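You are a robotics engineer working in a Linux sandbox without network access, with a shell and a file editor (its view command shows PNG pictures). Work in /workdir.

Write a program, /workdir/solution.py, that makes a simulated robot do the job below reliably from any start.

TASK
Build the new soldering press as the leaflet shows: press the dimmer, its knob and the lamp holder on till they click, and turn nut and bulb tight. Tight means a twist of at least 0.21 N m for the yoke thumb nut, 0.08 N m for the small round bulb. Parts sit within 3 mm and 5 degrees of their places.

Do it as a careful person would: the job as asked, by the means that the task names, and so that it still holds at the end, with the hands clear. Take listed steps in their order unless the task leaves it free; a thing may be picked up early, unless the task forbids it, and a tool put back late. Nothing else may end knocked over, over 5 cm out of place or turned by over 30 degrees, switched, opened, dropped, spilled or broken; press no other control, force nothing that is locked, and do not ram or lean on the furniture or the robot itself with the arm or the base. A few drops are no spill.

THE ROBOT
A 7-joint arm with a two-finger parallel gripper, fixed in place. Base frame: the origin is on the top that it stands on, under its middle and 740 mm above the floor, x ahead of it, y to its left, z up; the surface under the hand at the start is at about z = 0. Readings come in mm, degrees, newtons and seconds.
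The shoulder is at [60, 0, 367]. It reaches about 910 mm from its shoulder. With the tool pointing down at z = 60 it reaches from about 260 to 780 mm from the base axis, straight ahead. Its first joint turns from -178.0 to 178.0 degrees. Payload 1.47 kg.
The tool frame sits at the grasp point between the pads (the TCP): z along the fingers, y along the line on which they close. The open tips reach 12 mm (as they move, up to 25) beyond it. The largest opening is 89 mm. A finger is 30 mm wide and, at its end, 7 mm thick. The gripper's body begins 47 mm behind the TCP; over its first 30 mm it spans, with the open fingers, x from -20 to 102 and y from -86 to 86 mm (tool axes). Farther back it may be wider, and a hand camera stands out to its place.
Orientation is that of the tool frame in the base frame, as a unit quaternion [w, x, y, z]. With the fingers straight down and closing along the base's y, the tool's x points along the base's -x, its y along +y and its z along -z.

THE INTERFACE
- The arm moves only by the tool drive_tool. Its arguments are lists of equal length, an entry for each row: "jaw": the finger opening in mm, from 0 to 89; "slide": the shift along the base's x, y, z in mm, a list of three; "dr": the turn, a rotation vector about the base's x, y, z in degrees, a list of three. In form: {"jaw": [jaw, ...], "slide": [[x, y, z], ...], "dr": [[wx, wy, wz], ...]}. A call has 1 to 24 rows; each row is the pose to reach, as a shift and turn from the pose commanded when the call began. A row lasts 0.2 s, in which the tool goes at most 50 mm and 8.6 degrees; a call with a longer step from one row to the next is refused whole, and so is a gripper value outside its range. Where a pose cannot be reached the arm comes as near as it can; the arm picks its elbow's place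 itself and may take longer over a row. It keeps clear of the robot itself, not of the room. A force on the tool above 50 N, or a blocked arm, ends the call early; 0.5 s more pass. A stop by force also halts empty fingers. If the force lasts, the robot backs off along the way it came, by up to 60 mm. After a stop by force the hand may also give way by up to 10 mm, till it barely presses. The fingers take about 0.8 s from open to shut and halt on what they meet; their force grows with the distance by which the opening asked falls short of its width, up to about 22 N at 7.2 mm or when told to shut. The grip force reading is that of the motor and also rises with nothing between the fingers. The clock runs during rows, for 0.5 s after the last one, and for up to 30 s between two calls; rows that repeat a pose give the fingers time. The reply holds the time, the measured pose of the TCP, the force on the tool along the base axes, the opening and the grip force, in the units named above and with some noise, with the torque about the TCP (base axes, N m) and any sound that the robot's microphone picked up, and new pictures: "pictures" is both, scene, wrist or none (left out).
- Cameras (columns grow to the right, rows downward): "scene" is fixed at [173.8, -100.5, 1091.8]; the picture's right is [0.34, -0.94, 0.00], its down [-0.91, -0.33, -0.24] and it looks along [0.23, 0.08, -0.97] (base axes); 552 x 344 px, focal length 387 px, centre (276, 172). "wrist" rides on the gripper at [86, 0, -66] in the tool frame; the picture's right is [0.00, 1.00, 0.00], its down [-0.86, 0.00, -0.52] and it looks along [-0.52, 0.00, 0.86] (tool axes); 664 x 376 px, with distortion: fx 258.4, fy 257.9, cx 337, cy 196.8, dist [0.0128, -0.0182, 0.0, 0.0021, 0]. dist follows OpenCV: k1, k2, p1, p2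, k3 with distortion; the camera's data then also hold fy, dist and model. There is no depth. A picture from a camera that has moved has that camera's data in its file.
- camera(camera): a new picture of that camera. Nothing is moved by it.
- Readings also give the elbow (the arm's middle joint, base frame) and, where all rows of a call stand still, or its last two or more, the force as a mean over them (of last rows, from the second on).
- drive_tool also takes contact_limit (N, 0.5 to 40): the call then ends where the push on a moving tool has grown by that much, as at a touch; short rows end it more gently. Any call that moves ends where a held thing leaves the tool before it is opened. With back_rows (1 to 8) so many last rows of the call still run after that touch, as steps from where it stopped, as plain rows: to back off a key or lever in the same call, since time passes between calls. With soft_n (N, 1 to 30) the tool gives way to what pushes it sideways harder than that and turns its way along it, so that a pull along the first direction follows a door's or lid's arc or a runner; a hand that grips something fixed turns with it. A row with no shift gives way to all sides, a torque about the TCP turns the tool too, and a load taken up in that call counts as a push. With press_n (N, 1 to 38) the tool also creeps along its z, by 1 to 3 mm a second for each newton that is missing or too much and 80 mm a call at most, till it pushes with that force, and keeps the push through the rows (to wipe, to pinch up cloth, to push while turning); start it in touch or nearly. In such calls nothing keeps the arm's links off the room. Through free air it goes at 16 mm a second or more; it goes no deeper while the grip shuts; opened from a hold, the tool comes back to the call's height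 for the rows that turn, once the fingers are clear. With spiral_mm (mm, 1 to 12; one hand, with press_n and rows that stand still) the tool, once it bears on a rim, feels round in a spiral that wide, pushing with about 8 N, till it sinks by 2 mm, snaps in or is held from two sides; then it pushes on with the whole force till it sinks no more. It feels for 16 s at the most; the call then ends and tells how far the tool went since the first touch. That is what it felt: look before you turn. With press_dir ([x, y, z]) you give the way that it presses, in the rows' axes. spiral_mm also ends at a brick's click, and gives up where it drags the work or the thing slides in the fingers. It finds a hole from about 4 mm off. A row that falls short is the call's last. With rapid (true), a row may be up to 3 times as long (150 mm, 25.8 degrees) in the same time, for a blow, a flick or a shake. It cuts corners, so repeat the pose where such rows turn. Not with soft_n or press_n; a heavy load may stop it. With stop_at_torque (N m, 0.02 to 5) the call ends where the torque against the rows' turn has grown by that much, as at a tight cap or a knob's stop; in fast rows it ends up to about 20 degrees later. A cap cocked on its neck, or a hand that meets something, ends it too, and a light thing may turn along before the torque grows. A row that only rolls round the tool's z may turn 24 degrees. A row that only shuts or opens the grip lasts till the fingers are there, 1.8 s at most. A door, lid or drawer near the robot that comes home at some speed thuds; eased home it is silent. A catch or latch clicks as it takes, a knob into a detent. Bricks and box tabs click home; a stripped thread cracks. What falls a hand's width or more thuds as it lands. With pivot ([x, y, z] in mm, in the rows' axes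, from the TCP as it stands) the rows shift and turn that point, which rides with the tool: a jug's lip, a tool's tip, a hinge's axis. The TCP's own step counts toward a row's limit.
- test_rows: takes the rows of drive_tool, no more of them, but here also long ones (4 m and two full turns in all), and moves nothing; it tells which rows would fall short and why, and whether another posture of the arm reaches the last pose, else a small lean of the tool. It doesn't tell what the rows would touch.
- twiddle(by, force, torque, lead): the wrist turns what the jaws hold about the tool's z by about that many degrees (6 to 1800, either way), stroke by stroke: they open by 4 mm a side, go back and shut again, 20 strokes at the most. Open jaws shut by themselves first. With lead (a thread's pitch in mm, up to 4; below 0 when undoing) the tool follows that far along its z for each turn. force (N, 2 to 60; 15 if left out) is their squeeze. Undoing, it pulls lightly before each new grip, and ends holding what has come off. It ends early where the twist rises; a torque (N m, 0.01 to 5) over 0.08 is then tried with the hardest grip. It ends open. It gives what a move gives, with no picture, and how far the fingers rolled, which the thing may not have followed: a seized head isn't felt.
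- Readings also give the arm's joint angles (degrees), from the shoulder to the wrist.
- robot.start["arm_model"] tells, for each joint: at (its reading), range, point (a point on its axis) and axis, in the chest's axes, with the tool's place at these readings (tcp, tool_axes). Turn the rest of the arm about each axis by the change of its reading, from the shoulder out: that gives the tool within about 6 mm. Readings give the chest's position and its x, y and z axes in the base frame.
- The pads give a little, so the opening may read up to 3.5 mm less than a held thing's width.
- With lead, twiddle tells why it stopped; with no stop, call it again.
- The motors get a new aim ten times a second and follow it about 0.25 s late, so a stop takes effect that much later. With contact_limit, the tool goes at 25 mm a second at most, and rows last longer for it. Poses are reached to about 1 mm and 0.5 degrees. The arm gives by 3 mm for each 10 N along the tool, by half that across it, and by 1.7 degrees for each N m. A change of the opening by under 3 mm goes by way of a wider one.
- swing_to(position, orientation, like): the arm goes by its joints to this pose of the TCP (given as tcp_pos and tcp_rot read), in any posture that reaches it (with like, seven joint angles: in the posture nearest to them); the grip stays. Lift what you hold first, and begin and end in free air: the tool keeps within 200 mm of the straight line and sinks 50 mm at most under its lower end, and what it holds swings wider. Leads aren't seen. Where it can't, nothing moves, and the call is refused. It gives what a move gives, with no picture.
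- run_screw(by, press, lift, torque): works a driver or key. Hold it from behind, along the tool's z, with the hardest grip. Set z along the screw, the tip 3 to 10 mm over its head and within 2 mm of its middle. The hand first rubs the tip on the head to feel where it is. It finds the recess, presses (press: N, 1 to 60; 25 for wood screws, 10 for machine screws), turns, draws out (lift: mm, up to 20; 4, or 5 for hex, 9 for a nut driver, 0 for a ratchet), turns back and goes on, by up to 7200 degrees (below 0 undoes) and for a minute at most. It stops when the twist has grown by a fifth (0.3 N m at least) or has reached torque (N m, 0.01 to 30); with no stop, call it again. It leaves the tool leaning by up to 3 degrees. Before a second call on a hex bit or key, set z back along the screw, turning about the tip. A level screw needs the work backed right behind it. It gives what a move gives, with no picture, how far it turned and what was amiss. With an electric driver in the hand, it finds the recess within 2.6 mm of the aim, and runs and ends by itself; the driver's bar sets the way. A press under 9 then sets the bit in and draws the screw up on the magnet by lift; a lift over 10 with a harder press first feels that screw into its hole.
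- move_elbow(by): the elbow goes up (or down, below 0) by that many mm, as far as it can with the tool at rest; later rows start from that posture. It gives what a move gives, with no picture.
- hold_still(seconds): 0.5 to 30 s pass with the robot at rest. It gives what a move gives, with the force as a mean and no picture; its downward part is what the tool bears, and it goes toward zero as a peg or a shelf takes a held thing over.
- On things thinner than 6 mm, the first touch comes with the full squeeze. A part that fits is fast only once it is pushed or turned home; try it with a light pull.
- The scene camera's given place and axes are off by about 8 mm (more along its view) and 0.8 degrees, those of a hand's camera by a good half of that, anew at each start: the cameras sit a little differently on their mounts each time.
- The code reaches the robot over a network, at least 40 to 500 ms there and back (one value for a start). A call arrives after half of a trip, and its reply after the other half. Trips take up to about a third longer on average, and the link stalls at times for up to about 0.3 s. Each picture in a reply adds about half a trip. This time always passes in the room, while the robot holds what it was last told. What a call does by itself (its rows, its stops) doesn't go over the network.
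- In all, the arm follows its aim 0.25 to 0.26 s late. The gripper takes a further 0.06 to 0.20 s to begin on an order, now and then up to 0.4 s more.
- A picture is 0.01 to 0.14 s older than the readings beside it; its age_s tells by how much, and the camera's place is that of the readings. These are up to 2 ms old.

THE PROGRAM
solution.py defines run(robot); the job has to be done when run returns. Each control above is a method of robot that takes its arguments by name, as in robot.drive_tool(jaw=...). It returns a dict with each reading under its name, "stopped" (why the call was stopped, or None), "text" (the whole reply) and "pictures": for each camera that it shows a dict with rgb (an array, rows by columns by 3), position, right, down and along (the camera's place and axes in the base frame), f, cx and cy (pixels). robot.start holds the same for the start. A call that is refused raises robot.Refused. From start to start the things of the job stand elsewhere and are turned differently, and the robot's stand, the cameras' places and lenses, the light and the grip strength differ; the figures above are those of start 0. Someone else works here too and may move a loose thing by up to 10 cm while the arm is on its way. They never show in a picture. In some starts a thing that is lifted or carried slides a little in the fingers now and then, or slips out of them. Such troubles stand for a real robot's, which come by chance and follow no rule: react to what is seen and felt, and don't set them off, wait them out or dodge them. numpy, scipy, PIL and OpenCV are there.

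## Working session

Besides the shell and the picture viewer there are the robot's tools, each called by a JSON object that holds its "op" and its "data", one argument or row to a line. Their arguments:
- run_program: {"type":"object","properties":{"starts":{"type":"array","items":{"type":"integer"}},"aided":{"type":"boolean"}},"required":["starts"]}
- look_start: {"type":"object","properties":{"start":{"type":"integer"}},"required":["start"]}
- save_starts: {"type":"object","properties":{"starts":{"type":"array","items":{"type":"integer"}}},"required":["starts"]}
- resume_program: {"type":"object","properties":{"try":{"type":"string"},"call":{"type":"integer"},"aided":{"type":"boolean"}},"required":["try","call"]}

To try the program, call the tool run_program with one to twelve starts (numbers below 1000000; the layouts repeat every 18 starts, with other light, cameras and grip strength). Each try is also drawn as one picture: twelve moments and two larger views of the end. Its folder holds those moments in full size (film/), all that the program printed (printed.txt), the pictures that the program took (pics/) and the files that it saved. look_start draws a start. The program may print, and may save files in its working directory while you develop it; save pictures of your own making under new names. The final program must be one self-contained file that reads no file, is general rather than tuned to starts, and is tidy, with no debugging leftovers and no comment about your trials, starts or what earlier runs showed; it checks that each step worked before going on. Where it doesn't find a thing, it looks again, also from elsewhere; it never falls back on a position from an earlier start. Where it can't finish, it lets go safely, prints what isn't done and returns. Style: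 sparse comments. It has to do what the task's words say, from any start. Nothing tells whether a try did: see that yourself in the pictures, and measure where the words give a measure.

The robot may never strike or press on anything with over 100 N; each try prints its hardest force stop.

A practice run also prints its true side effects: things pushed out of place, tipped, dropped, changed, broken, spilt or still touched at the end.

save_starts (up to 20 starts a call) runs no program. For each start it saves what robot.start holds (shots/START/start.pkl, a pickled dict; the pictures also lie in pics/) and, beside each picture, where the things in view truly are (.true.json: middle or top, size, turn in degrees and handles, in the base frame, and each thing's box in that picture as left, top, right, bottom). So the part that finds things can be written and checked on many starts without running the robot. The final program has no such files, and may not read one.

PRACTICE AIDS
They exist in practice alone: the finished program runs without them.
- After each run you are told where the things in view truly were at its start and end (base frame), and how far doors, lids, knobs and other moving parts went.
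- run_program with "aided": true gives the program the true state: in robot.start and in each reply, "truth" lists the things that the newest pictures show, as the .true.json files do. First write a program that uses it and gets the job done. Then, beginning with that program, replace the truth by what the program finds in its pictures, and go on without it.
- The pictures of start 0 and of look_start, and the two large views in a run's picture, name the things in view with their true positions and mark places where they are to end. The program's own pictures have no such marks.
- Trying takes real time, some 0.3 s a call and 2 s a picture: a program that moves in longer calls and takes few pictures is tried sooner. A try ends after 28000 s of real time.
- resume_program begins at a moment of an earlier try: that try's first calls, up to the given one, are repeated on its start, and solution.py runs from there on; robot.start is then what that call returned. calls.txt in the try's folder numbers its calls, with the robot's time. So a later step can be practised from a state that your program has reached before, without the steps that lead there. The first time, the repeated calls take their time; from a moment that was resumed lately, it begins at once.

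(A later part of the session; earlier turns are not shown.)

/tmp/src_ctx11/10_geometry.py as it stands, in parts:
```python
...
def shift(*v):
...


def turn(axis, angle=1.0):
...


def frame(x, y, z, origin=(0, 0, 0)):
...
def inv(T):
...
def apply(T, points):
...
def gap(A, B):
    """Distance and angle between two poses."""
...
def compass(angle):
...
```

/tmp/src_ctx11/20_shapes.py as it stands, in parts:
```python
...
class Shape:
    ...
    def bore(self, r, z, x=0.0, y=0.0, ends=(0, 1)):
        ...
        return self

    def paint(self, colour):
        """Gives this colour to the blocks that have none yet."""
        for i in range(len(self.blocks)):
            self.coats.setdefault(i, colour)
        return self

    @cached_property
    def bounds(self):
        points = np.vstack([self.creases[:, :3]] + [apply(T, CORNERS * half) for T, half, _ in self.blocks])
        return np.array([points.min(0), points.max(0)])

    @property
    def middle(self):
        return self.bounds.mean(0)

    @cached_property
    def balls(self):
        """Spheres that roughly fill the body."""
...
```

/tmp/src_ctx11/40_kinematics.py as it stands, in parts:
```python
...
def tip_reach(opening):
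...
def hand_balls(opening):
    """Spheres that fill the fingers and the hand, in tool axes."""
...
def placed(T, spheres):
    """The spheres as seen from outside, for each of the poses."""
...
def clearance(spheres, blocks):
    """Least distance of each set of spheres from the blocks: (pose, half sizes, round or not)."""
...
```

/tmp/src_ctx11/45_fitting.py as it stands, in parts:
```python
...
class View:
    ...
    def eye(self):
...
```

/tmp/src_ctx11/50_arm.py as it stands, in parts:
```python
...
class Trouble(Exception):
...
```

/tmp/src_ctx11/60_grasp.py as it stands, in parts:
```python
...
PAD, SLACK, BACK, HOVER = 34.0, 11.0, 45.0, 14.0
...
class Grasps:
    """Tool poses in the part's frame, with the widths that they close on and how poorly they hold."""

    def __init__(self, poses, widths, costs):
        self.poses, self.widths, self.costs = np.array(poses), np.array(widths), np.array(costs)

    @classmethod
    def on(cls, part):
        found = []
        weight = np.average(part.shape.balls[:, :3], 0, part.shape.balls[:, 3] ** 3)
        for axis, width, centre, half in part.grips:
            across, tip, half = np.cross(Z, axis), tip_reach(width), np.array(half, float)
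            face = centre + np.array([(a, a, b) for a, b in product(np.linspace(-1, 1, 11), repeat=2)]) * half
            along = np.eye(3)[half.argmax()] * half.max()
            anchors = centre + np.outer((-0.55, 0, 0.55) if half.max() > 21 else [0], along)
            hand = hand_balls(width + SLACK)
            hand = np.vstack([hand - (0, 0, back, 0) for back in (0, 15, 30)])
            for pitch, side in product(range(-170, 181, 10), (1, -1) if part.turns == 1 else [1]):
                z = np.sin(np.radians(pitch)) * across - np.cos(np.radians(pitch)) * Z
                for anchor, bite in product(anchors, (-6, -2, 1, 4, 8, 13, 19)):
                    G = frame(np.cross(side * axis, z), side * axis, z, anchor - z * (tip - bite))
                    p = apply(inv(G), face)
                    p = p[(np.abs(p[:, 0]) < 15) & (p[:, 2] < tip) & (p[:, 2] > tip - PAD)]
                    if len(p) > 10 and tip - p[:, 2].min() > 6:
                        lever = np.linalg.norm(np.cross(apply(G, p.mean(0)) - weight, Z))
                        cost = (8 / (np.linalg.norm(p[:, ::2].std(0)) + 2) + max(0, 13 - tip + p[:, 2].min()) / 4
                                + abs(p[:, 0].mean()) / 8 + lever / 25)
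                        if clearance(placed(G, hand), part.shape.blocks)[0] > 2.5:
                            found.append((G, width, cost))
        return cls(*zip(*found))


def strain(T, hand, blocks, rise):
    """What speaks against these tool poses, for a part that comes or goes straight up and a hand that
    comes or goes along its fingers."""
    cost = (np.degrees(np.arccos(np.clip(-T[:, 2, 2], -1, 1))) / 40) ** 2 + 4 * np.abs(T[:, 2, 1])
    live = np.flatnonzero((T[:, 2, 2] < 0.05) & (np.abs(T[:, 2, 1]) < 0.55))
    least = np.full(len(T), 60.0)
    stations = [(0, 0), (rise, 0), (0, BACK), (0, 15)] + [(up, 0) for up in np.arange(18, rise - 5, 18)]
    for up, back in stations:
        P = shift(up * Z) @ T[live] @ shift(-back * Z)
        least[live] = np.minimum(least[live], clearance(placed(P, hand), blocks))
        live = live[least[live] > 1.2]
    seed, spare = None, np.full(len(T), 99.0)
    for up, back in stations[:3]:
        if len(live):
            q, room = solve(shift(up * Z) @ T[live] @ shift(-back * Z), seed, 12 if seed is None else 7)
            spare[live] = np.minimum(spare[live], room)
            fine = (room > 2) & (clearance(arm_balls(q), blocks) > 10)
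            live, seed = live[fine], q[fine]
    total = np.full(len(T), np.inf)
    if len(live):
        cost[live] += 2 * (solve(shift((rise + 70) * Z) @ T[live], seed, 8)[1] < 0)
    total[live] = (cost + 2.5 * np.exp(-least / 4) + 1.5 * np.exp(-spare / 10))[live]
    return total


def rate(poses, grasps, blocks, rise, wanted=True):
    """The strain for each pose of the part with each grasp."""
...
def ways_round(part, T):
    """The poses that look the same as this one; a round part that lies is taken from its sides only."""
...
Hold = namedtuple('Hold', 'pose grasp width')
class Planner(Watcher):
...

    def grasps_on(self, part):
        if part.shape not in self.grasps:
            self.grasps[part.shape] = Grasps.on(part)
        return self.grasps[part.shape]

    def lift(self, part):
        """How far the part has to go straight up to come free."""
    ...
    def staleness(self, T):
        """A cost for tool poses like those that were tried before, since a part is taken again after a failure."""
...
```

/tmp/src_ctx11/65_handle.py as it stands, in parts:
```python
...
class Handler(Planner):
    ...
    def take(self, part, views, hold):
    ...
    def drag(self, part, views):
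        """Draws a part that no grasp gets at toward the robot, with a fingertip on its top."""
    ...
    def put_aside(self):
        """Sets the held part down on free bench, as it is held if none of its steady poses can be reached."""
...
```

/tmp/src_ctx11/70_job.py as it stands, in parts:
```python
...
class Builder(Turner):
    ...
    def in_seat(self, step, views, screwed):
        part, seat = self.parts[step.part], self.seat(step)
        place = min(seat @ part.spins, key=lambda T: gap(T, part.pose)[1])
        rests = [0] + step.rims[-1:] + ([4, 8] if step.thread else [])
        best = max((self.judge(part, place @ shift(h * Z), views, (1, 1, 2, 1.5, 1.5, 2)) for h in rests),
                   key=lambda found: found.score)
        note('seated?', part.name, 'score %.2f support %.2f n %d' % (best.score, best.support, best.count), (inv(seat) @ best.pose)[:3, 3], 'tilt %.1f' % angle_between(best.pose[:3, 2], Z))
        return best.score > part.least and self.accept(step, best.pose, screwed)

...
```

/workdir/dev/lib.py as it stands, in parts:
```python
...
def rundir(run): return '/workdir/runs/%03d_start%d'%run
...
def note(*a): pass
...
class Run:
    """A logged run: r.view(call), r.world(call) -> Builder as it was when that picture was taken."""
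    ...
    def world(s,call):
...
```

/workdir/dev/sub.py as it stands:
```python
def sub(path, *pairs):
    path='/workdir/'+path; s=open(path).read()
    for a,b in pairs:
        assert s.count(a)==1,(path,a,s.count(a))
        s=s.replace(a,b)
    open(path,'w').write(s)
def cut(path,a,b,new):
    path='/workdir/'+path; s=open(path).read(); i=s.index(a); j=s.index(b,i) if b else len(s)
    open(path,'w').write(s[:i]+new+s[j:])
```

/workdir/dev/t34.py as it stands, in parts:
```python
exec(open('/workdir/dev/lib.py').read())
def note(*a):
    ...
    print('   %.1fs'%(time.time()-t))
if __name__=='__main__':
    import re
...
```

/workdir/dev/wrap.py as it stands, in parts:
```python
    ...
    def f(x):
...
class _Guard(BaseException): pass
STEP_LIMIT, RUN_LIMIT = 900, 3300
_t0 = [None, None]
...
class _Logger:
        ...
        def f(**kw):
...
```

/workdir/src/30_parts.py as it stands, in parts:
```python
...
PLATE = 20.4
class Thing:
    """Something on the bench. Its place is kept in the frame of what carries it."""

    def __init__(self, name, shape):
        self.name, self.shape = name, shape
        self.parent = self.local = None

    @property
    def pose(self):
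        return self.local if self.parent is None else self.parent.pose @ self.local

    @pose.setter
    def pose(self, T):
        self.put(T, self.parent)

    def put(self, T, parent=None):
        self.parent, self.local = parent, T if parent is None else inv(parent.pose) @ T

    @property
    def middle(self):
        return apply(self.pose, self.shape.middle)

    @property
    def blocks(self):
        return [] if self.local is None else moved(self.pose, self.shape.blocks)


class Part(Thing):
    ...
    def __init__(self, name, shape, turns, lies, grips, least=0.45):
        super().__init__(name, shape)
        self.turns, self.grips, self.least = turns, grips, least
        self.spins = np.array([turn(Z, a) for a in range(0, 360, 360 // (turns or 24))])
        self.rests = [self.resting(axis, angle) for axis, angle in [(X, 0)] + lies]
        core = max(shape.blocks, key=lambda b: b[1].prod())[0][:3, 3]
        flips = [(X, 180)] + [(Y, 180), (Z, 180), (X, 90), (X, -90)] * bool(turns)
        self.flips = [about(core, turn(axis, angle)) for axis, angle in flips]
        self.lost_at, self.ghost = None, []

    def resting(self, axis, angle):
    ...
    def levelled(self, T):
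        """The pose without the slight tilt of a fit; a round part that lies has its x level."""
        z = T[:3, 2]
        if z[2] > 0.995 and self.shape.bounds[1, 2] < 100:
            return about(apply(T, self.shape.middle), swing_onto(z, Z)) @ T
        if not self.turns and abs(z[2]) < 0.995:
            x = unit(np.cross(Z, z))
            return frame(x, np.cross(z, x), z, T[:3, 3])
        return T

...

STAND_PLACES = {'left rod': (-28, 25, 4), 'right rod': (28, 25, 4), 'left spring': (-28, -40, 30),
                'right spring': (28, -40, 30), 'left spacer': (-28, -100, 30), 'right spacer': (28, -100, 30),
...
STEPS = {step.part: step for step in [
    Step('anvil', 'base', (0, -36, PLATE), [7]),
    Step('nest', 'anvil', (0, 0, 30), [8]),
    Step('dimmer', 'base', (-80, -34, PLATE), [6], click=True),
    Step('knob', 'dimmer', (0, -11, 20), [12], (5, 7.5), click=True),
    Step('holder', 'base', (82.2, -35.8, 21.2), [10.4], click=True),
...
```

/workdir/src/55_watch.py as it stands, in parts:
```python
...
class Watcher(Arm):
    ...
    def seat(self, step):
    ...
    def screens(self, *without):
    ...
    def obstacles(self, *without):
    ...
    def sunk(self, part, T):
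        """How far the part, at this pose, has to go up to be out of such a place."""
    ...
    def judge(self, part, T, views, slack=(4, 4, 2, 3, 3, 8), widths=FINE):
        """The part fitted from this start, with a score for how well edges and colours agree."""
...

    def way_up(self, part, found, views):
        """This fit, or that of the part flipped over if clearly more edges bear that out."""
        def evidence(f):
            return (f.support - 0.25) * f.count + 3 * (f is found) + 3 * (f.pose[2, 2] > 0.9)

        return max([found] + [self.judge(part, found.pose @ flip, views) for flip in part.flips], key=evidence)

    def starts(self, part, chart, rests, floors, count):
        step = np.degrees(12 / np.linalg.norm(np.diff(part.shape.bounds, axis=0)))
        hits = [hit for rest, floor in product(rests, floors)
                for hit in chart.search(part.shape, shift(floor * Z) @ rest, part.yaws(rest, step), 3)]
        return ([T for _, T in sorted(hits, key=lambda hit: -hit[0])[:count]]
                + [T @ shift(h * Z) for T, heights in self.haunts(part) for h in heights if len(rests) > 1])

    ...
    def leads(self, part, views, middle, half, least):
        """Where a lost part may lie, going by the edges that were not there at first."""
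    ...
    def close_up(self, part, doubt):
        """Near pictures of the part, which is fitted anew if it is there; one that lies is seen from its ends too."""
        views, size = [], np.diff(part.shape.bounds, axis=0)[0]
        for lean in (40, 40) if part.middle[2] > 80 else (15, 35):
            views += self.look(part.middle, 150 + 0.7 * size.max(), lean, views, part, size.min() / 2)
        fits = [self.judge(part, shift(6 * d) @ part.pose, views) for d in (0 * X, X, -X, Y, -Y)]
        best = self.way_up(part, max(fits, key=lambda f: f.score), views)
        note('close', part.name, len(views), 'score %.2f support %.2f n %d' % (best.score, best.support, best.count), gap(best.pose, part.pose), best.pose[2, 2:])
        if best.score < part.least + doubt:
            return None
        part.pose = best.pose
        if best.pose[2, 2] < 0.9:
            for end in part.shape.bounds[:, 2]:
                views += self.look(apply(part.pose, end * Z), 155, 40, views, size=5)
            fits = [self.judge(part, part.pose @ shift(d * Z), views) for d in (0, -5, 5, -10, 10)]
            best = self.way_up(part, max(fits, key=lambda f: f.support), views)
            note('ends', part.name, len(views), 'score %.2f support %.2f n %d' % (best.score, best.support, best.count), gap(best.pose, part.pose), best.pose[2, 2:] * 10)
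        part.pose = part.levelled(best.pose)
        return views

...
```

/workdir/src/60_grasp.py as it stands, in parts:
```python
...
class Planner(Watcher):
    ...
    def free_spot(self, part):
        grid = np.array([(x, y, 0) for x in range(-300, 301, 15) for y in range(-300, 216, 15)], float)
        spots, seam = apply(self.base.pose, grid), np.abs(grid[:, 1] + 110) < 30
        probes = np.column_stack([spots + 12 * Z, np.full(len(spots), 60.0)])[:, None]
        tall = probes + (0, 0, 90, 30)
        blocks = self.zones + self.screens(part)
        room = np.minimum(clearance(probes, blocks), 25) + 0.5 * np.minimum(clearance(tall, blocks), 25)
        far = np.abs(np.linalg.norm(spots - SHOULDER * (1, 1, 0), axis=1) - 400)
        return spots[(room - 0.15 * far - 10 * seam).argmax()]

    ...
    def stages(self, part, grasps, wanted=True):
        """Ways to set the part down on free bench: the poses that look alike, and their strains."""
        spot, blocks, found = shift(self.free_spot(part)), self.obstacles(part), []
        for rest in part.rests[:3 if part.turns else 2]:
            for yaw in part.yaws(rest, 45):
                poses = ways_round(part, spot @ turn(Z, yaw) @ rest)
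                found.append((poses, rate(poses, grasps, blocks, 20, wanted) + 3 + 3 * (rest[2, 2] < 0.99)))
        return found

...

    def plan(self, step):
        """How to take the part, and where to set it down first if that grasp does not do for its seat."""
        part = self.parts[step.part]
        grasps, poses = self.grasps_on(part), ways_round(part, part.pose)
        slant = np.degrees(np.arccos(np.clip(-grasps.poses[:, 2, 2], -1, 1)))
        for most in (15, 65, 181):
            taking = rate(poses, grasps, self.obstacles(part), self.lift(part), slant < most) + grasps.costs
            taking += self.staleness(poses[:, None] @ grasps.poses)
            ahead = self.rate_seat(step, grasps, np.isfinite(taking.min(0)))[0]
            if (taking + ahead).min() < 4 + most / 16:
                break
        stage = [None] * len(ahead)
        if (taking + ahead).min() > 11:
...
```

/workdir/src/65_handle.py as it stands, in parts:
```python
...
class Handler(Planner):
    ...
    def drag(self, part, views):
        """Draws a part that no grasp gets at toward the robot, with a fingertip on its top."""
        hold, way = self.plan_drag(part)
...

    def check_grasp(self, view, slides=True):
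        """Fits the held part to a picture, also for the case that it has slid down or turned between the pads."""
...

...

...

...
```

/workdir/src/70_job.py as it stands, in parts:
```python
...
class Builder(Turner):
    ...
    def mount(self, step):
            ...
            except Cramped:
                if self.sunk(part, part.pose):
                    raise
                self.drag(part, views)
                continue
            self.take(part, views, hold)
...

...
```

```bash
cd /workdir; grep -nE "found|INJ|close|slipped" runs/033_start32/notes.txt | grep anvil; cat > /tmp/e4.py <<'E'
exec(open('/workdir/dev/sub.py').read())
sub('src/55_watch.py',("3 * (f is found) + 3 * (f.pose[2, 2] > 0.9)","2 * (f is found) + 5 * (f.pose[2, 2] > 0.9)"))
cut('src/60_grasp.py','    @classmethod','def strain(','''    @classmethod
    def on(cls, part, tight):
        """Tight grasps also take the part by its ends, anywhere along it, or with the edges of the pads."""
        found, grips = [], part.grips
        weight = np.average(part.shape.balls[:, :3], 0, part.shape.balls[:, 3] ** 3)
        size = np.diff(part.shape.bounds, axis=0)[0]
        if tight and size[2] > 100:
            grips = grips + [(X, 2 * part.shape.flanks[5, 3], (0, 0, 48), (0, 0, 42))]
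        elif tight and size[2] < 45 and part.turns != 1:
            grips = grips + [(Z, size[2], part.shape.middle, (5, 5, 0))]
        for axis, width, centre, half in grips:
            up = Y if axis is Z else Z
            across, tip, half = np.cross(up, axis), tip_reach(width), np.array(half, float)
            face = centre + np.array(list(product(np.linspace(-1, 1, 11), repeat=2))) @ [across, up] * half
            along = np.eye(3)[half.argmax()] * half.max()
            anchors = centre + np.outer((-0.55, 0, 0.55) if half.max() > 21 else [0], along)
            hand = hand_balls(width + SLACK)
            hand = np.vstack([hand - (0, 0, back, 0) for back in (0, 15, 30)])
            for pitch, side in product(range(-160, 181, 20 if tight else 10), (1, -1) if part.turns == 1 else [1]):
                z = np.sin(np.radians(pitch)) * across - np.cos(np.radians(pitch)) * up
                x = np.cross(side * axis, z)
                for anchor, bite, aside in product(anchors, (-6, -2, 1, 4, 8, 13, 19), (-10, 0, 10) if tight else [0]):
                    G = frame(x, side * axis, z, anchor + x * aside - z * (tip - bite))
                    p = apply(inv(G), face)
                    p = p[(np.abs(p[:, 0]) < 15) & (p[:, 2] < tip) & (p[:, 2] > tip - PAD)]
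                    if len(p) > 10 and tip - p[:, 2].min() > (3 if tight else 6):
                        lever = np.linalg.norm(np.cross(apply(G, p.mean(0)) - weight, Z))
                        cost = (8 / (np.linalg.norm(p[:, ::2].std(0)) + 2) + max(0, 13 - tip + p[:, 2].min()) / 4
                                + abs(p[:, 0].mean()) / 8 + lever / 25)
                        if clearance(placed(G, hand), part.shape.blocks)[0] > 2.5:
                            found.append((G, width, cost))
        return cls(*zip(*found))


''')
sub('src/60_grasp.py',("range(-160, 181, 20 if tight else 10)","range(180, -180, -20 if tight else -10)"),
("""    def grasps_on(self, part):
        if part.shape not in self.grasps:
            self.grasps[part.shape] = Grasps.on(part)
        return self.grasps[part.shape]
""","""    def grasps_on(self, part, tight=False):
        if (part.shape, tight) not in self.grasps:
            self.grasps[part.shape, tight] = Grasps.on(part, tight)
        return self.grasps[part.shape, tight]
"""))
E
python /tmp/e4.py
cat > dev/t36.py <<'E'
exec(open('/workdir/dev/lib.py').read())
import collections
rng=np.random.default_rng(int(sys.argv[1])); G={}
def scatter(b,p,near):
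    """part lying in a random rest, pushed against something"""
    blocks=b.screens(p)
    for _ in range(500):
        rest=p.rests[rng.integers(len(p.rests))]
        if 'rod' in p.name or p.name=='iron': rest=p.rests[1]
        xy=near[:2]+rng.normal(size=2)*70; T=shift(*xy,0)@turn(Z,rng.uniform(0,360))@rest
        for floor in (0,PLATE,30):
            P=shift(floor*Z)@T; c=clearance(placed(shift(1.5*Z)@P,p.shape.balls),blocks)[0]
            if c>0: break
        else: continue
        def supported(P): return floor==0 or clearance(np.array([[[*apply(P,p.shape.middle)[:2],floor-3,0]]]),blocks)[0]<0
        if not supported(P): continue
        d=compass(rng.uniform(0,360))
        for k in range(60):
            if clearance(placed(shift(1.5*Z+d)@P,p.shape.balls),blocks)[0]<0.5: break
            P=shift(d)@P
        else: continue
        if supported(P): return P
def cases(N):
    for n,s in [(30,18),(30,20),(30,21),(30,25),(32,19),(32,22),(32,24),(32,77)][int(sys.argv[1])%2::2]:
        r=Run(n,s)
        for m in [m for m in r.marks if m['kind']=='state']:
            if 'right' in m['name']: continue
            for k in range(N):
                b=r.world(m['call']+1); p=b.parts[m['name']]
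                if p.local is None or b.held: continue
                b.grasps=G.setdefault(p.name,{}); 
                for (sh,t),g in list(b.grasps.items()): b.grasps[p.shape,t]=g
                u=rng.random()**2; T=scatter(b,p,p.middle*(1-u)+u*b.seat(STEPS[p.name])[:3,3])
                if T is None: continue
                p.put(T); yield s,b,p
if __name__=='__main__':
    C=collections.defaultdict(lambda:np.zeros(3,int))
    for s,b,p in cases(3):
        res=[np.isfinite(rate(ways_round(p,p.pose),b.grasps_on(p,t),b.obstacles(p),20).min()) for t in (False,True)]
        C[p.name]+=[1,res[0],res[0] or res[1]]
    for k,v in C.items(): print(k,v,[len(g.poses) for g in list(G[k].values())[:2]])
E
time (python dev/t36.py 0 >/tmp/a.txt & python dev/t36.py 1 > /tmp/b.txt; wait); paste /tmp/a.txt /tmp/b.txt
```

```text
1:22/26s found anvil 1.01 [533.0 -466.9 -0.2] [10.0]
11:22/26s found anvil 1.01 [533.0 -466.9 -0.2] [10.0]
22:43/73s close anvil 2 score 1.12 support 0.72 n 290 (0.9 1.6) [1.0 0.0]
27:55/89s drag INJECTED DROP anvil [532.3 -465.7 88.0] in base [260.6 -172.8 88.0]
29:anvil: the anvil slipped out of the fingers
32:78/118s found anvil 0.91 [532.6 -464.3 -0.7] [10.0]
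33:85/128s close anvil 2 score 1.07 support 0.68 n 290 (1.6 1.1) [1.0 -0.1]
39:anvil: the anvil slipped out of the fingers
42:122/175s found anvil 0.39 [600.7 -137.1 66.0] [-9.2]
43:139/195s found anvil 0.91 [522.6 -406.7 -0.4] [10.0]
44:146/209s close anvil 2 score 1.10 support 0.72 n 296 (0.8 1.4) [1.0 0.2]
anvil [12  9 10] [504, 1074]	anvil [12 11 11] [504, 1074]
nest [12  3 11] [476, 1046]	nest [12  7 11] [476, 1046]
dimmer [12  9 10] [1992, 2950]	dimmer [12  8  8] [1992, 2950]
knob [12  1  6] [166, 606]	knob [12  1  5] [166, 606]
holder [12 11 12] [208, 640]	holder [12 11 11] [208, 640]
bulb [15 11 12] [103, 207]	bulb [15  9 13] [103, 207]
left rod [12  6 12] [395, 1317]	left rod [12  0  7] [395, 1317]
left spacer [12  2  8] [200, 644]	left spacer [12  2  4] [200, 644]
left spring [12  1  6] [208, 648]	left spring [12  4  7] [208, 648]
carriage [12 12 12] [1090, 1736]	carriage [12 12 12] [1090, 1736]
yoke [12 12 12] [1248, 1988]	yoke [12 10 10] [1248, 1988]
nut [15  2 11] [144, 594]	nut [12  2  5] [144, 594]
guard [12  6 11] [144, 594]	guard [12  9 10] [144, 594]
iron [12  9  9] [359, 1196]	iron [12  9 12] [359, 1196]
real	6m36.548s
user	11m38.993s
sys	0m9.519s
```

```bash
cd /workdir; cat > /tmp/e5.py <<'E'
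exec(open('/workdir/dev/sub.py').read())
sub('src/60_grasp.py',("(-10, 0, 10) if tight","(-12, -7, 0, 7, 12) if tight"),
("""        size = np.diff(part.shape.bounds, axis=0)[0]
        if tight and size[2] > 100:
            grips = grips + [(X, 2 * part.shape.flanks[5, 3], (0, 0, 48), (0, 0, 42))]
        elif tight and size[2] < 45 and part.turns != 1:
            grips = grips + [(Z, size[2], part.shape.middle, (5, 5, 0))]
""","""        if tight and part.slender:
            grips = grips + [(X, part.shape.flanks[0, 3] * 2, (0, 0, 48), (0, 0, 42))]
        elif tight and part.shape.size[2] < 45 and part.turns != 1:
            grips = grips + [(Z, part.shape.size[2], part.shape.middle, (5, 5, 0))]
"""),
("""        probes = np.column_stack([spots + 12 * Z, np.full(len(spots), 60.0)])[:, None]
""","""        probes = np.column_stack([spots + 12 * Z, np.full(len(spots), max(60, part.shape.size.max() / 2))])[:, None]
"""),
("part.rests[:3 if part.turns else 2]:","part.rests[part.slender:3 if part.turns else 2]:"),
("""    def plan(self, step):""","""    def plan_tight(self, part):
        grasps, poses = self.grasps_on(part, tight=True), ways_round(part, part.pose)
        costs = rate(poses, grasps, self.obstacles(part), self.lift(part)) + grasps.costs
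        costs += self.staleness(poses[:, None] @ grasps.poses)
        k, g = np.unravel_index(costs.argmin(), costs.shape)
        note('drag tight', part.name, costs[k, g], grasps.poses[g][:3, 3], grasps.poses[g][:3, 2], grasps.widths[g])
        if np.isfinite(costs[k, g]):
            self.tried.append(poses[k] @ grasps.poses[g])
            return Hold(poses[k], grasps.poses[g], grasps.widths[g])

    def plan(self, step):"""))
sub('src/20_shapes.py',("""    @cached_property
    def balls(self):""","""    @property
    def size(self):
        return self.bounds[1] - self.bounds[0]

    @cached_property
    def balls(self):"""))
sub('src/30_parts.py',("        self.lost_at, self.ghost = None, []\n","        self.slender = int(shape.size[2] > 100)\n        self.lost_at, self.ghost = None, []\n"),
("z[2] > 0.995 and self.shape.bounds[1, 2] < 100","z[2] > 0.995 and not self.slender"))
sub('src/55_watch.py',("np.linalg.norm(np.diff(part.shape.bounds, axis=0))","np.linalg.norm(part.shape.size)"),
("        views, size = [], np.diff(part.shape.bounds, axis=0)[0]\n","        views, size = [], part.shape.size\n"))
sub('src/70_job.py',("""        size = np.diff(part.shape.bounds, axis=0)[0]
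        middle = apply(self.seat(step), part.shape.middle)
""","""        size, middle = part.shape.size, apply(self.seat(step), part.shape.middle)
"""),
("""                if self.sunk(part, part.pose):
                    raise
                self.drag(part, views)
""","""                self.bring_out(part, views)
"""))
sub('src/65_handle.py',('''        """Draws a part that no grasp gets at toward the robot, with a fingertip on its top."""''','''        """Draws a part toward the robot, with a corner of the fingertips in its bore."""'''),
("""    def check_grasp(self""",'''    def bring_out(self, part, views):
        """Gets a part that no ordinary grasp fits onto free bench."""
        hold = self.plan_tight(part)
        if hold:
            self.take(part, views, hold)
            self.put_aside()
        elif not part.turns and abs(part.pose[2, 2]) > 0.99 and not self.sunk(part, part.pose):
            self.drag(part, views)
        else:
            raise Trouble(f'no grasp fits the {part.name}')

    def check_grasp(self'''))
E
python /tmp/e5.py
cat > dev/t37.py <<'E'
exec(open('/workdir/dev/lib.py').read())
import re
for n,s in [(31,5),(31,23),(31,41),(31,59),(32,77)]:
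    r=Run(n,s); c=[int(l.split('/')[0]) for l in open(rundir((n,s))+'/notes.txt') if re.match(r'\d+/\d+s close nut',l)][0]
    b=r.world(c+3); p=b.parts['nut']; t=time.time(); h=b.plan_tight(p); print(s,p.middle,h and (h.pose@h.grasp),time.time()-t)
E
cat > dev/t38.py <<'E'
exec(open('/workdir/dev/lib.py').read())
import re,collections
D=collections.defaultdict(list)
for n,s in [(33,34),(33,35),(33,30),(30,18),(30,20),(30,21),(32,19),(32,22),(32,24)]:
    r=Run(n,s)
    for l in open(rundir((n,s))+'/notes.txt'):
        m=re.match(r'(\d+)/\d+s seated\? (.*?) score (\S+)',l)
        if not m or m[2] not in('anvil','nest','knob','nut','holder','dimmer','guard') or float(m[3])<0.45: continue
        call=int(m[1]); V=[r.views[c] for c in sorted(c for c in r.views if c<=call)[-2:]]; b=r.world(call); p=b.parts[m[2]]
        if p.local is None: continue
        seat=b.seat(STEPS[p.name]); place=min(seat@p.spins,key=lambda T:gap(T,p.pose)[1])
        f=max((b.judge(p,place@shift(h*Z),V,(1,1,2,1.5,1.5,2)) for h in (0,4,8)),key=lambda f:f.score)
        ev=lambda f:(f.support-.25)*f.count
        d=max(ev(g) for g in [b.judge(p,f.pose@F,V) for F in p.flips] if g.pose[2,2]<.9)-ev(f)
        D[p.name].append((round(d),s,call))
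for k,v in D.items(): print(k,len(v),sorted(v)[::-1][:9])
E
(python dev/t37.py > /tmp/a.txt & python dev/t38.py >/tmp/b.txt; wait); cat /tmp/a.txt /tmp/b.txt
```

```text
5 [845.12 -34.05   8.87] None 2.139176368713379
23 [844.98 -33.02   8.32] None 1.8836781978607178
41 [845.82 -32.66   8.02] None 1.9770493507385254
59 [845.15 -33.47   7.82] None 2.2688488960266113
77 [845.12 -33.32   7.64] None 1.738799810409546
anvil 10 [(30, 34, 178), (24, 35, 167), (22, 34, 143), (-13, 22, 61), (-13, 21, 69), (-15, 20, 62), (-16, 30, 73), (-16, 19, 65), (-19, 18, 76)]
nest 38 [(11, 19, 835), (10, 35, 237), (10, 34, 337), (10, 34, 259), (7, 35, 773), (6, 35, 664), (3, 35, 1130), (3, 18, 1005), (2, 35, 1011)]
dimmer 13 [(-23, 34, 304), (-28, 34, 708), (-37, 35, 281), (-39, 34, 894), (-47, 18, 172), (-48, 34, 524), (-49, 34, 337), (-53, 30, 154), (-57, 22, 132)]
knob 28 [(3, 18, 858), (0, 21, 840), (-2, 35, 558), (-2, 30, 978), (-2, 24, 844), (-2, 20, 748), (-4, 19, 835), (-5, 35, 664), (-5, 18, 1005)]
holder 9 [(-46, 21, 263), (-52, 18, 293), (-54, 18, 270), (-55, 20, 235), (-65, 24, 257), (-65, 22, 207), (-67, 19, 203), (-69, 30, 248), (-75, 35, 380)]
nut 27 [(34, 30, 841), (27, 30, 1021), (25, 30, 838), (24, 30, 845), (22, 30, 1015), (16, 30, 968), (14, 30, 1018), (12, 30, 962), (6, 30, 959)]
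guard 6 [(-51, 22, 711), (-60, 20, 705), (-67, 18, 963), (-78, 19, 789), (-80, 21, 795), (-82, 24, 801)]
```

```bash
cd /workdir; cat dev/skip.py; cat > /tmp/e6.py <<'E'
exec(open('/workdir/dev/sub.py').read())
sub('src/55_watch.py',("def way_up(self, part, found, views):","def way_up(self, part, found, views, lead=2):"),("+ 2 * (f is found) +","+ lead * (f is found) +"))
sub('src/70_job.py',("""                   key=lambda found: found.score)
""","""                   key=lambda found: found.score)
        best = self.way_up(part, best, views, 14)
"""))
E
python /tmp/e6.py
cat > dev/t39.py <<'E'
exec(open('/workdir/dev/lib.py').read())
def note(*a):
    if a[0] in('plan','drag tight'): print('  ',*a)
for n,s,call,name,k in [(33,29,695,'right rod',3),(33,33,699,'left rod',3)]:
    r=Run(n,s); cs=sorted(c for c in r.views if c<=call)[-k:]; V=[r.views[c] for c in cs]
    b=r.world(call); p=b.parts[name]; lost=r.states[cs[-1]]['lost'][name]; p.put(None)
    T=next(b.leads(p,V,lost,180,.5))
    for P in (T,T@p.flips[0]):
        p.put(p.levelled(P)); t=time.time()
        try: h,st=b.plan(STEPS[name]); print(s,'plan',st if st is None else st[:3,2:].T,time.time()-t)
        except Cramped:
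            h=b.plan_tight(p); print(s,'tight',time.time()-t)
            if h:
                stages=b.stages(p,Grasps([h.grasp],[h.width],[0])); poses,costs=min(stages,key=lambda s:s[1].min()); print(costs.min(),poses[costs.argmin()][:3,2:].T)
                p.put(p.levelled(poses[costs.argmin()])); b.plan(STEPS[name])
E
python dev/t39.py
```

```text
SKIP = globals().get("SKIP", [])
def _build(self):
    for name, step in STEPS.items():
        if name in SKIP or name in self.done: continue
        for attempt in range(3):
            checkpoint(self, name)
            try:
                self.assemble(step); break
            except Trouble as trouble:
                print(f'TROUBLE {name}: {trouble}')
                with suppress(Trouble): self.recover(self.parts[name], trouble)
            except _Guard:
                if _L.t - _L.t0 > RUN_LIMIT: raise
                print('TROUBLE step time guard', name); _t0[0] = _L.t
                with suppress(Trouble):
                    if self.held: self.put_aside()
                    else: self.set_jaw(self.width + SLACK); self.back_off()
                self.snaps = self.pops + 3
                break
    self.review()
Builder.build = _build
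   drag tight right rod 1.1453315176369232 [ 0.   14.2  38.32] [-0.   -0.98 -0.17] 12.0
29 tight 11.681605577468872
inf [[  0.    -1.     0.  ]
 [247.35 458.96   5.53]]Traceback (most recent call last):
  File "/workdir/dev/t39.py", line 10, in <module>
    try: h,st=b.plan(STEPS[name]); print(s,'plan',st if st is None else st[:3,2:].T,time.time()-t)
              ~~~~~~^^^^^^^^^^^^^
  File "/workdir/src/60_grasp.py", line 214, in plan
    raise Cramped(f'no grasp fits the {part.name}')
Cramped: no grasp fits the right rod

During handling of the above exception, another exception occurred:

Traceback (most recent call last):
  File "/workdir/dev/t39.py", line 15, in <module>
    p.put(p.levelled(poses[costs.argmin()])); b.plan(STEPS[name])
                                              ~~~~~~^^^^^^^^^^^^^
  File "/workdir/src/60_grasp.py", line 214, in plan
    raise Cramped(f'no grasp fits the {part.name}')
Cramped: no grasp fits the right rod
```

```bash
cd /workdir; python - <<'E'
exec(open('/workdir/dev/sub.py').read())
sub('src/60_grasp.py',("> (3 if tight else 6):","> (3 if tight or width < 15 else 6):"))
E
python dev/t39.py
```

```text
   drag tight right rod 1.1453315176369232 [ 0.   14.2  38.32] [-0.   -0.98 -0.17] 12.0
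29 tight 11.81588864326477
inf [[  0.    -1.     0.  ]
 [247.35 458.96   5.53]]
   plan right rod slant 70 hold 5.0 take 1.9 ahead 3.1  [  0.    25.65 119.59]
   plan right rod slant 60 hold 1.0 take 1.9 ahead 2.3  [  0.    14.98 143.65]
29 plan None 0.5857090950012207
   plan left rod slant 40 hold 3.4 take 2.7 ahead 1.0  [  0.    20.12 183.73]
33 plan None 0.46492552757263184
   plan left rod slant 50 hold 0.9 take 2.1 ahead 1.6  [  0.    13.25 121.37]
33 plan None 0.3773987293243408
```

```bash
cd /workdir
cat > dev/p.py <<'E'
DROP_P = dict(anvil=0.3, nest=0.3, dimmer=0.2, knob=0.4, holder=0.15, bulb=0.4, rod=0.35, spacer=0.3, spring=0.35, carriage=0.3, yoke=0.3, nut=0.4, guard=0.4, iron=0.4)
E
sed -i 's/^STEP_LIMIT, RUN_LIMIT = 900, 3300/STEP_LIMIT, RUN_LIMIT = 700, 3600/' dev/wrap.py; python dev/build.py p inject skip
```

```text
2373 lines
```

{"op": "run_program", "data": {
  "starts": [47,48,50,51,52,53]
}}

```text
start 47: the program ran to its end; ended at 2653 s after 1380 calls; force stops 0; side effects: none; picture: runs/034_start47/film.png
truly, at the start (base frame, mm): pegged anvil middle [442.0, 15.0, 19.0], turned -165.0 degrees; plug nest middle [181.0, 209.0, 6.0], turned -171.0 degrees; guide rod middle [701.0, 396.0, 103.0], turned -139.0 degrees; nylon spacer middle [619.0, 490.0, 43.0], turned -139.0 degrees; return spring middle [658.0, 445.0, 50.0], turned -139.0 degrees; guide rod middle [658.0, 359.0, 103.0], turned -139.0 degrees; nylon spacer middle [576.0, 453.0, 43.0], turned -139.0 degrees; return spring middle [616.0, 408.0, 50.0], turned -139.0 degrees; pine carriage middle [663.0, 161.0, 17.0], turned -134.0 degrees; top yoke middle [571.0, 36.0, 6.0], turned -175.0 degrees; heat guard middle [337.0, 89.0, 16.0], turned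 -128.0 degrees; press iron middle [729.0, 321.0, 138.0], turned -139.0 degrees; yoke thumb nut middle [366.0, 282.0, 8.0], turned -78.0 degrees; dimmer unit middle [413.0, 345.0, 16.0], turned 0.0 degrees; heat knob middle [409.0, 55.0, 9.0], turned -138.0 degrees; plug-in lamp holder middle [517.0, 1.0, 18.0], turned 7.0 degrees
truly, at the end (base frame, mm): pegged anvil middle [488.0, 227.0, 39.0], turned -135.0 degrees; plug nest middle [487.0, 227.0, 56.0], turned -136.0 degrees; guide rod middle [551.0, 223.0, 119.0], turned 134.0 degrees; nylon spacer middle [551.0, 223.0, 69.0], turned 105.0 degrees; return spring middle [551.0, 223.0, 102.0], turned 176.0 degrees; guide rod middle [492.0, 164.0, 119.0], turned -105.0 degrees; nylon spacer middle [491.0, 164.0, 69.0], turned -45.0 degrees; return spring middle [516.0, 163.0, 29.0], turned 159.0 degrees; pine carriage middle [502.0, 214.0, 138.0], turned -135.0 degrees; top yoke middle [539.0, 178.0, 206.0], turned 44.0 degrees; heat guard middle [488.0, 228.0, 150.0], turned 67.0 degrees; press iron middle [487.0, 228.0, 174.0], turned -141.0 degrees; yoke thumb nut middle [553.0, 161.0, 220.0], turned 108.0 degrees; dimmer unit middle [545.0, 282.0, 36.0], turned -135.0 degrees; heat knob middle [538.0, 290.0, 49.0], turned -24.0 degrees; plug-in lamp holder middle [429.0, 169.0, 43.0], turned 65.0 degrees
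wall 2087 cpu 290 calls 1381
377/2646s seated? nest score 0.58 support 0.44 n 308 [-0.8 0.6 0.3] tilt 0.5
Not done: right spring

start 48: the program ran to its end; ended at 1968 s after 1135 calls; force stops 0; side effects: none; picture: runs/034_start48/film.png
truly, at the start (base frame, mm): pegged anvil middle [277.0, -183.0, 19.0], turned 61.0 degrees; plug nest middle [509.0, 103.0, 6.0], turned -14.0 degrees; guide rod middle [338.0, 152.0, 103.0], turned -36.0 degrees; nylon spacer middle [265.0, 50.0, 43.0], turned -36.0 degrees; return spring middle [300.0, 99.0, 50.0], turned -36.0 degrees; guide rod middle [384.0, 119.0, 103.0], turned -36.0 degrees; nylon spacer middle [311.0, 17.0, 43.0], turned -36.0 degrees; return spring middle [346.0, 66.0, 50.0], turned -36.0 degrees; pine carriage middle [609.0, 6.0, 17.0], turned 160.0 degrees; top yoke middle [440.0, -260.0, 6.0], turned 127.0 degrees; heat guard middle [677.0, -70.0, 16.0], turned 131.0 degrees; press iron middle [405.0, 196.0, 138.0], turned -36.0 degrees; yoke thumb nut middle [377.0, -177.0, 8.0], turned 147.0 degrees; dimmer unit middle [495.0, -377.0, 16.0], turned -116.0 degrees; heat knob middle [583.0, -245.0, 9.0], turned 30.0 degrees; plug-in lamp holder middle [634.0, -146.0, 21.0], turned -28.0 degrees
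truly, at the end (base frame, mm): pegged anvil middle [445.0, -114.0, 39.0], turned -45.0 degrees; plug nest middle [445.0, -114.0, 56.0], turned -45.0 degrees; guide rod middle [449.0, -50.0, 119.0], turned 15.0 degrees; return spring middle [449.0, -50.0, 102.0], turned -119.0 degrees; guide rod middle [508.0, -110.0, 119.0], turned 109.0 degrees; nylon spacer middle [508.0, -110.0, 69.0], turned -128.0 degrees; return spring middle [508.0, -109.0, 102.0], turned -147.0 degrees; pine carriage middle [458.0, -99.0, 138.0], turned -45.0 degrees; top yoke middle [494.0, -63.0, 206.0], turned -47.0 degrees; heat guard middle [445.0, -113.0, 151.0], turned 86.0 degrees; press iron middle [444.0, -113.0, 175.0], turned -137.0 degrees; yoke thumb nut middle [510.0, -48.0, 220.0], turned -54.0 degrees; dimmer unit middle [390.0, -56.0, 36.0], turned -45.0 degrees; heat knob middle [382.0, -64.0, 49.0], turned 31.0 degrees; plug-in lamp holder middle [503.0, -172.0, 43.0], turned -102.0 degrees; small round bulb middle [503.0, -172.0, 80.0], turned 111.0 degrees
wall 1813 cpu 237 calls 1136
4
1131/1961s seated? nest score 0.63 support 0.46 n 304 [-0.7 0.6 0.4] tilt 2.0
The press is built.

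start 50: the program ran to its end; ended at 2183 s after 1151 calls; force stops 0; side effects: none; picture: runs/034_start50/film.png
truly, at the start (base frame, mm): pegged anvil middle [533.0, -467.0, 19.0], turned -73.0 degrees; plug nest middle [598.0, -293.0, 6.0], turned -1.0 degrees; guide rod middle [343.0, 91.0, 103.0], turned -61.0 degrees; nylon spacer middle [234.0, 30.0, 43.0], turned -61.0 degrees; return spring middle [286.0, 59.0, 50.0], turned -61.0 degrees; guide rod middle [370.0, 42.0, 103.0], turned -61.0 degrees; nylon spacer middle [261.0, -19.0, 43.0], turned -61.0 degrees; return spring middle [314.0, 10.0, 50.0], turned -61.0 degrees; pine carriage middle [528.0, 16.0, 17.0], turned -45.0 degrees; top yoke middle [614.0, -90.0, 6.0], turned -34.0 degrees; heat guard middle [649.0, -352.0, 16.0], turned -110.0 degrees; press iron middle [422.0, 103.0, 138.0], turned -61.0 degrees; yoke thumb nut middle [608.0, -423.0, 8.0], turned -99.0 degrees; dimmer unit middle [349.0, -293.0, 16.0], turned -3.0 degrees; heat knob middle [684.0, -171.0, 9.0], turned -45.0 degrees; plug-in lamp holder middle [583.0, -516.0, 18.0], turned 50.0 degrees
truly, at the end (base frame, mm): pegged anvil middle [444.0, -184.0, 39.0], turned -45.0 degrees; plug nest middle [444.0, -184.0, 56.0], turned -44.0 degrees; guide rod middle [449.0, -120.0, 119.0], turned 5.0 degrees; return spring middle [449.0, -120.0, 102.0], turned 120.0 degrees; guide rod middle [508.0, -180.0, 119.0], turned 15.0 degrees; nylon spacer middle [509.0, -180.0, 69.0], turned -180.0 degrees; return spring middle [508.0, -180.0, 102.0], turned 43.0 degrees; pine carriage middle [458.0, -169.0, 138.0], turned -46.0 degrees; top yoke middle [495.0, -134.0, 206.0], turned -48.0 degrees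; heat guard middle [444.0, -183.0, 151.0], turned -112.0 degrees; press iron middle [444.0, -183.0, 175.0], turned -151.0 degrees; yoke thumb nut middle [511.0, -119.0, 220.0], turned 59.0 degrees; dimmer unit middle [390.0, -127.0, 36.0], turned -45.0 degrees; heat knob middle [382.0, -134.0, 49.0], turned -72.0 degrees; plug-in lamp holder middle [503.0, -242.0, 43.0], turned 5.0 degrees; small round bulb middle [487.0, -210.0, 53.0], turned 96.0 degrees
wall 1995 cpu 297 calls 1152
t 0.4
1147/2174s seated? nest score 0.69 support 0.51 n 318 [0.1 -0.4 -0.2] tilt 0.9
Not done: bulb

start 51: the program ran to its end; ended at 1425 s after 848 calls; force stops 0; side effects: none; picture: runs/034_start51/film.png
truly, at the start (base frame, mm): pegged anvil middle [364.0, -77.0, 19.0], turned 167.0 degrees; plug nest middle [238.0, -170.0, 6.0], turned -54.0 degrees; guide rod middle [716.0, -348.0, 103.0], turned 180.0 degrees; nylon spacer middle [717.0, -223.0, 43.0], turned 180.0 degrees; return spring middle [717.0, -283.0, 50.0], turned 180.0 degrees; guide rod middle [660.0, -348.0, 103.0], turned 180.0 degrees; nylon spacer middle [661.0, -223.0, 43.0], turned 180.0 degrees; return spring middle [661.0, -283.0, 50.0], turned 180.0 degrees; pine carriage middle [551.0, -411.0, 17.0], turned -177.0 degrees; top yoke middle [410.0, -439.0, 6.0], turned -103.0 degrees; heat guard middle [221.0, -282.0, 24.0], turned -176.0 degrees; press iron middle [688.0, -423.0, 138.0], turned 180.0 degrees; yoke thumb nut middle [350.0, -159.0, 8.0], turned 23.0 degrees; dimmer unit middle [296.0, -301.0, 16.0], turned 3.0 degrees; heat knob middle [307.0, -473.0, 9.0], turned 173.0 degrees; plug-in lamp holder middle [276.0, -392.0, 21.0], turned -152.0 degrees
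truly, at the end (base frame, mm): plug nest middle [456.0, -234.0, 56.0], turned 0.0 degrees; guide rod middle [497.0, -282.0, 119.0], turned -76.0 degrees; nylon spacer middle [497.0, -282.0, 69.0], turned 150.0 degrees; return spring middle [717.0, -283.0, 50.0], turned 180.0 degrees; guide rod middle [415.0, -274.0, 118.0], turned -167.0 degrees; nylon spacer middle [661.0, -223.0, 43.0], turned 180.0 degrees; return spring middle [661.0, -283.0, 50.0], turned 180.0 degrees; pine carriage middle [551.0, -411.0, 17.0], turned -177.0 degrees; top yoke middle [410.0, -439.0, 6.0], turned -103.0 degrees; heat guard middle [221.0, -282.0, 24.0], turned -176.0 degrees; press iron middle [688.0, -423.0, 138.0], turned 180.0 degrees; dimmer unit middle [535.0, -236.0, 36.0], turned -180.0 degrees; heat knob middle [535.0, -225.0, 49.0], turned 67.0 degrees; plug-in lamp holder middle [373.0, -234.0, 43.0], turned -167.0 degrees; small round bulb middle [373.0, -234.0, 80.0], turned 175.0 degrees; rod stand middle [688.0, -323.0, 65.0], turned 180.0 degrees
wall 1286 cpu 233 calls 849
s not have enough dimensions (has 0, gufunc core with signature (n?,k),(k,m?)->(n?,m?) requires 1)

start 52: the program ran to its end; ended at 2918 s after 1543 calls; force stops 0; side effects: none; picture: runs/034_start52/film.png
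truly, at the start (base frame, mm): pegged anvil middle [372.0, -73.0, 19.0], turned 12.0 degrees; plug nest middle [462.0, -464.0, 6.0], turned -108.0 degrees; guide rod middle [742.0, -264.0, 103.0], turned -179.0 degrees; nylon spacer middle [738.0, -139.0, 43.0], turned -179.0 degrees; return spring middle [740.0, -199.0, 50.0], turned -179.0 degrees; guide rod middle [686.0, -265.0, 103.0], turned -179.0 degrees; nylon spacer middle [683.0, -140.0, 43.0], turned -179.0 degrees; return spring middle [684.0, -200.0, 50.0], turned -179.0 degrees; pine carriage middle [568.0, -430.0, 17.0], turned 85.0 degrees; top yoke middle [380.0, -431.0, 6.0], turned -87.0 degrees; heat guard middle [271.0, -51.0, 16.0], turned 60.0 degrees; press iron middle [716.0, -340.0, 138.0], turned -179.0 degrees; yoke thumb nut middle [298.0, -467.0, 8.0], turned 69.0 degrees; dimmer unit middle [129.0, -549.0, 16.0], turned -19.0 degrees; heat knob middle [281.0, -382.0, 9.0], turned 105.0 degrees; plug-in lamp holder middle [134.0, -399.0, 21.0], turned 49.0 degrees
truly, at the end (base frame, mm): pegged anvil middle [455.0, -234.0, 39.0], turned 179.0 degrees; plug nest middle [455.0, -233.0, 56.0], turned -1.0 degrees; guide rod middle [497.0, -282.0, 119.0], turned -93.0 degrees; nylon spacer middle [497.0, -282.0, 69.0], turned 105.0 degrees; return spring middle [497.0, -282.0, 102.0], turned 105.0 degrees; return spring middle [437.0, -286.0, 40.0], turned -123.0 degrees; pine carriage middle [455.0, -254.0, 137.0], turned -180.0 degrees; top yoke middle [455.0, -306.0, 206.0], turned 180.0 degrees; heat guard middle [425.0, -76.0, 16.0], turned 63.0 degrees; press iron middle [716.0, -340.0, 138.0], turned -179.0 degrees; yoke thumb nut middle [455.0, -60.0, 8.0], turned 60.0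 degrees; dimmer unit middle [535.0, -236.0, 36.0], turned 180.0 degrees; heat knob middle [535.0, -225.0, 49.0], turned 130.0 degrees; plug-in lamp holder middle [373.0, -234.0, 43.0], turned 139.0 degrees; small round bulb middle [373.0, -234.0, 80.0], turned 52.0 degrees; rod stand middle [713.0, -240.0, 65.0], turned -179.0 degrees
wall 2067 cpu 306 calls 1544
s not have enough dimensions (has 0, gufunc core with signature (n?,k),(k,m?)->(n?,m?) requires 1)

start 53: the program ran to its end; ended at 1707 s after 1152 calls; force stops 0; side effects: sp nut on the floor; picture: runs/034_start53/film.png
truly, at the start (base frame, mm): pegged anvil middle [365.0, -209.0, 19.0], turned -49.0 degrees; plug nest middle [667.0, -151.0, 6.0], turned 154.0 degrees; guide rod middle [386.0, 142.0, 103.0], turned -44.0 degrees; nylon spacer middle [299.0, 52.0, 43.0], turned -44.0 degrees; return spring middle [341.0, 95.0, 50.0], turned -44.0 degrees; guide rod middle [426.0, 103.0, 103.0], turned -44.0 degrees; nylon spacer middle [339.0, 13.0, 43.0], turned -44.0 degrees; return spring middle [381.0, 56.0, 50.0], turned -44.0 degrees; pine carriage middle [540.0, 84.0, 17.0], turned -132.0 degrees; top yoke middle [647.0, -29.0, 6.0], turned -144.0 degrees; heat guard middle [653.0, -368.0, 19.0], turned -112.0 degrees; press iron middle [458.0, 176.0, 138.0], turned -44.0 degrees; yoke thumb nut middle [450.0, -296.0, 8.0], turned -133.0 degrees; dimmer unit middle [611.0, -187.0, 16.0], turned -53.0 degrees; heat knob middle [556.0, -232.0, 9.0], turned 135.0 degrees; plug-in lamp holder middle [590.0, -286.0, 21.0], turned -99.0 degrees
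truly, at the end (base frame, mm): pegged anvil middle [445.0, -114.0, 39.0], turned -45.0 degrees; plug nest middle [445.0, -114.0, 56.0], turned 135.0 degrees; guide rod middle [449.0, -51.0, 119.0], turned -165.0 degrees; nylon spacer middle [449.0, -50.0, 69.0], turned 63.0 degrees; return spring middle [449.0, -50.0, 102.0], turned 90.0 degrees; guide rod middle [508.0, -110.0, 119.0], turned -66.0 degrees; nylon spacer middle [508.0, -110.0, 69.0], turned -89.0 degrees; return spring middle [508.0, -110.0, 102.0], turned -75.0 degrees; pine carriage middle [459.0, -101.0, 138.0], turned -45.0 degrees; top yoke middle [496.0, -64.0, 206.0], turned -45.0 degrees; heat guard middle [445.0, -115.0, 151.0], turned -164.0 degrees; press iron middle [445.0, -115.0, 175.0], turned 13.0 degrees; yoke thumb nut middle [81.0, -1058.0, -732.0], turned -90.0 degrees; dimmer unit middle [390.0, -56.0, 36.0], turned -45.0 degrees; heat knob middle [382.0, -64.0, 49.0], turned -46.0 degrees; plug-in lamp holder middle [503.0, -172.0, 43.0], turned -89.0 degrees
wall 1530 cpu 240 calls 1153
t 0.8
1148/1701s seated? nest score 0.67 support 0.53 n 273 [-0.6 -0.6 -0.3] tilt 0.6
Not done: nut
```

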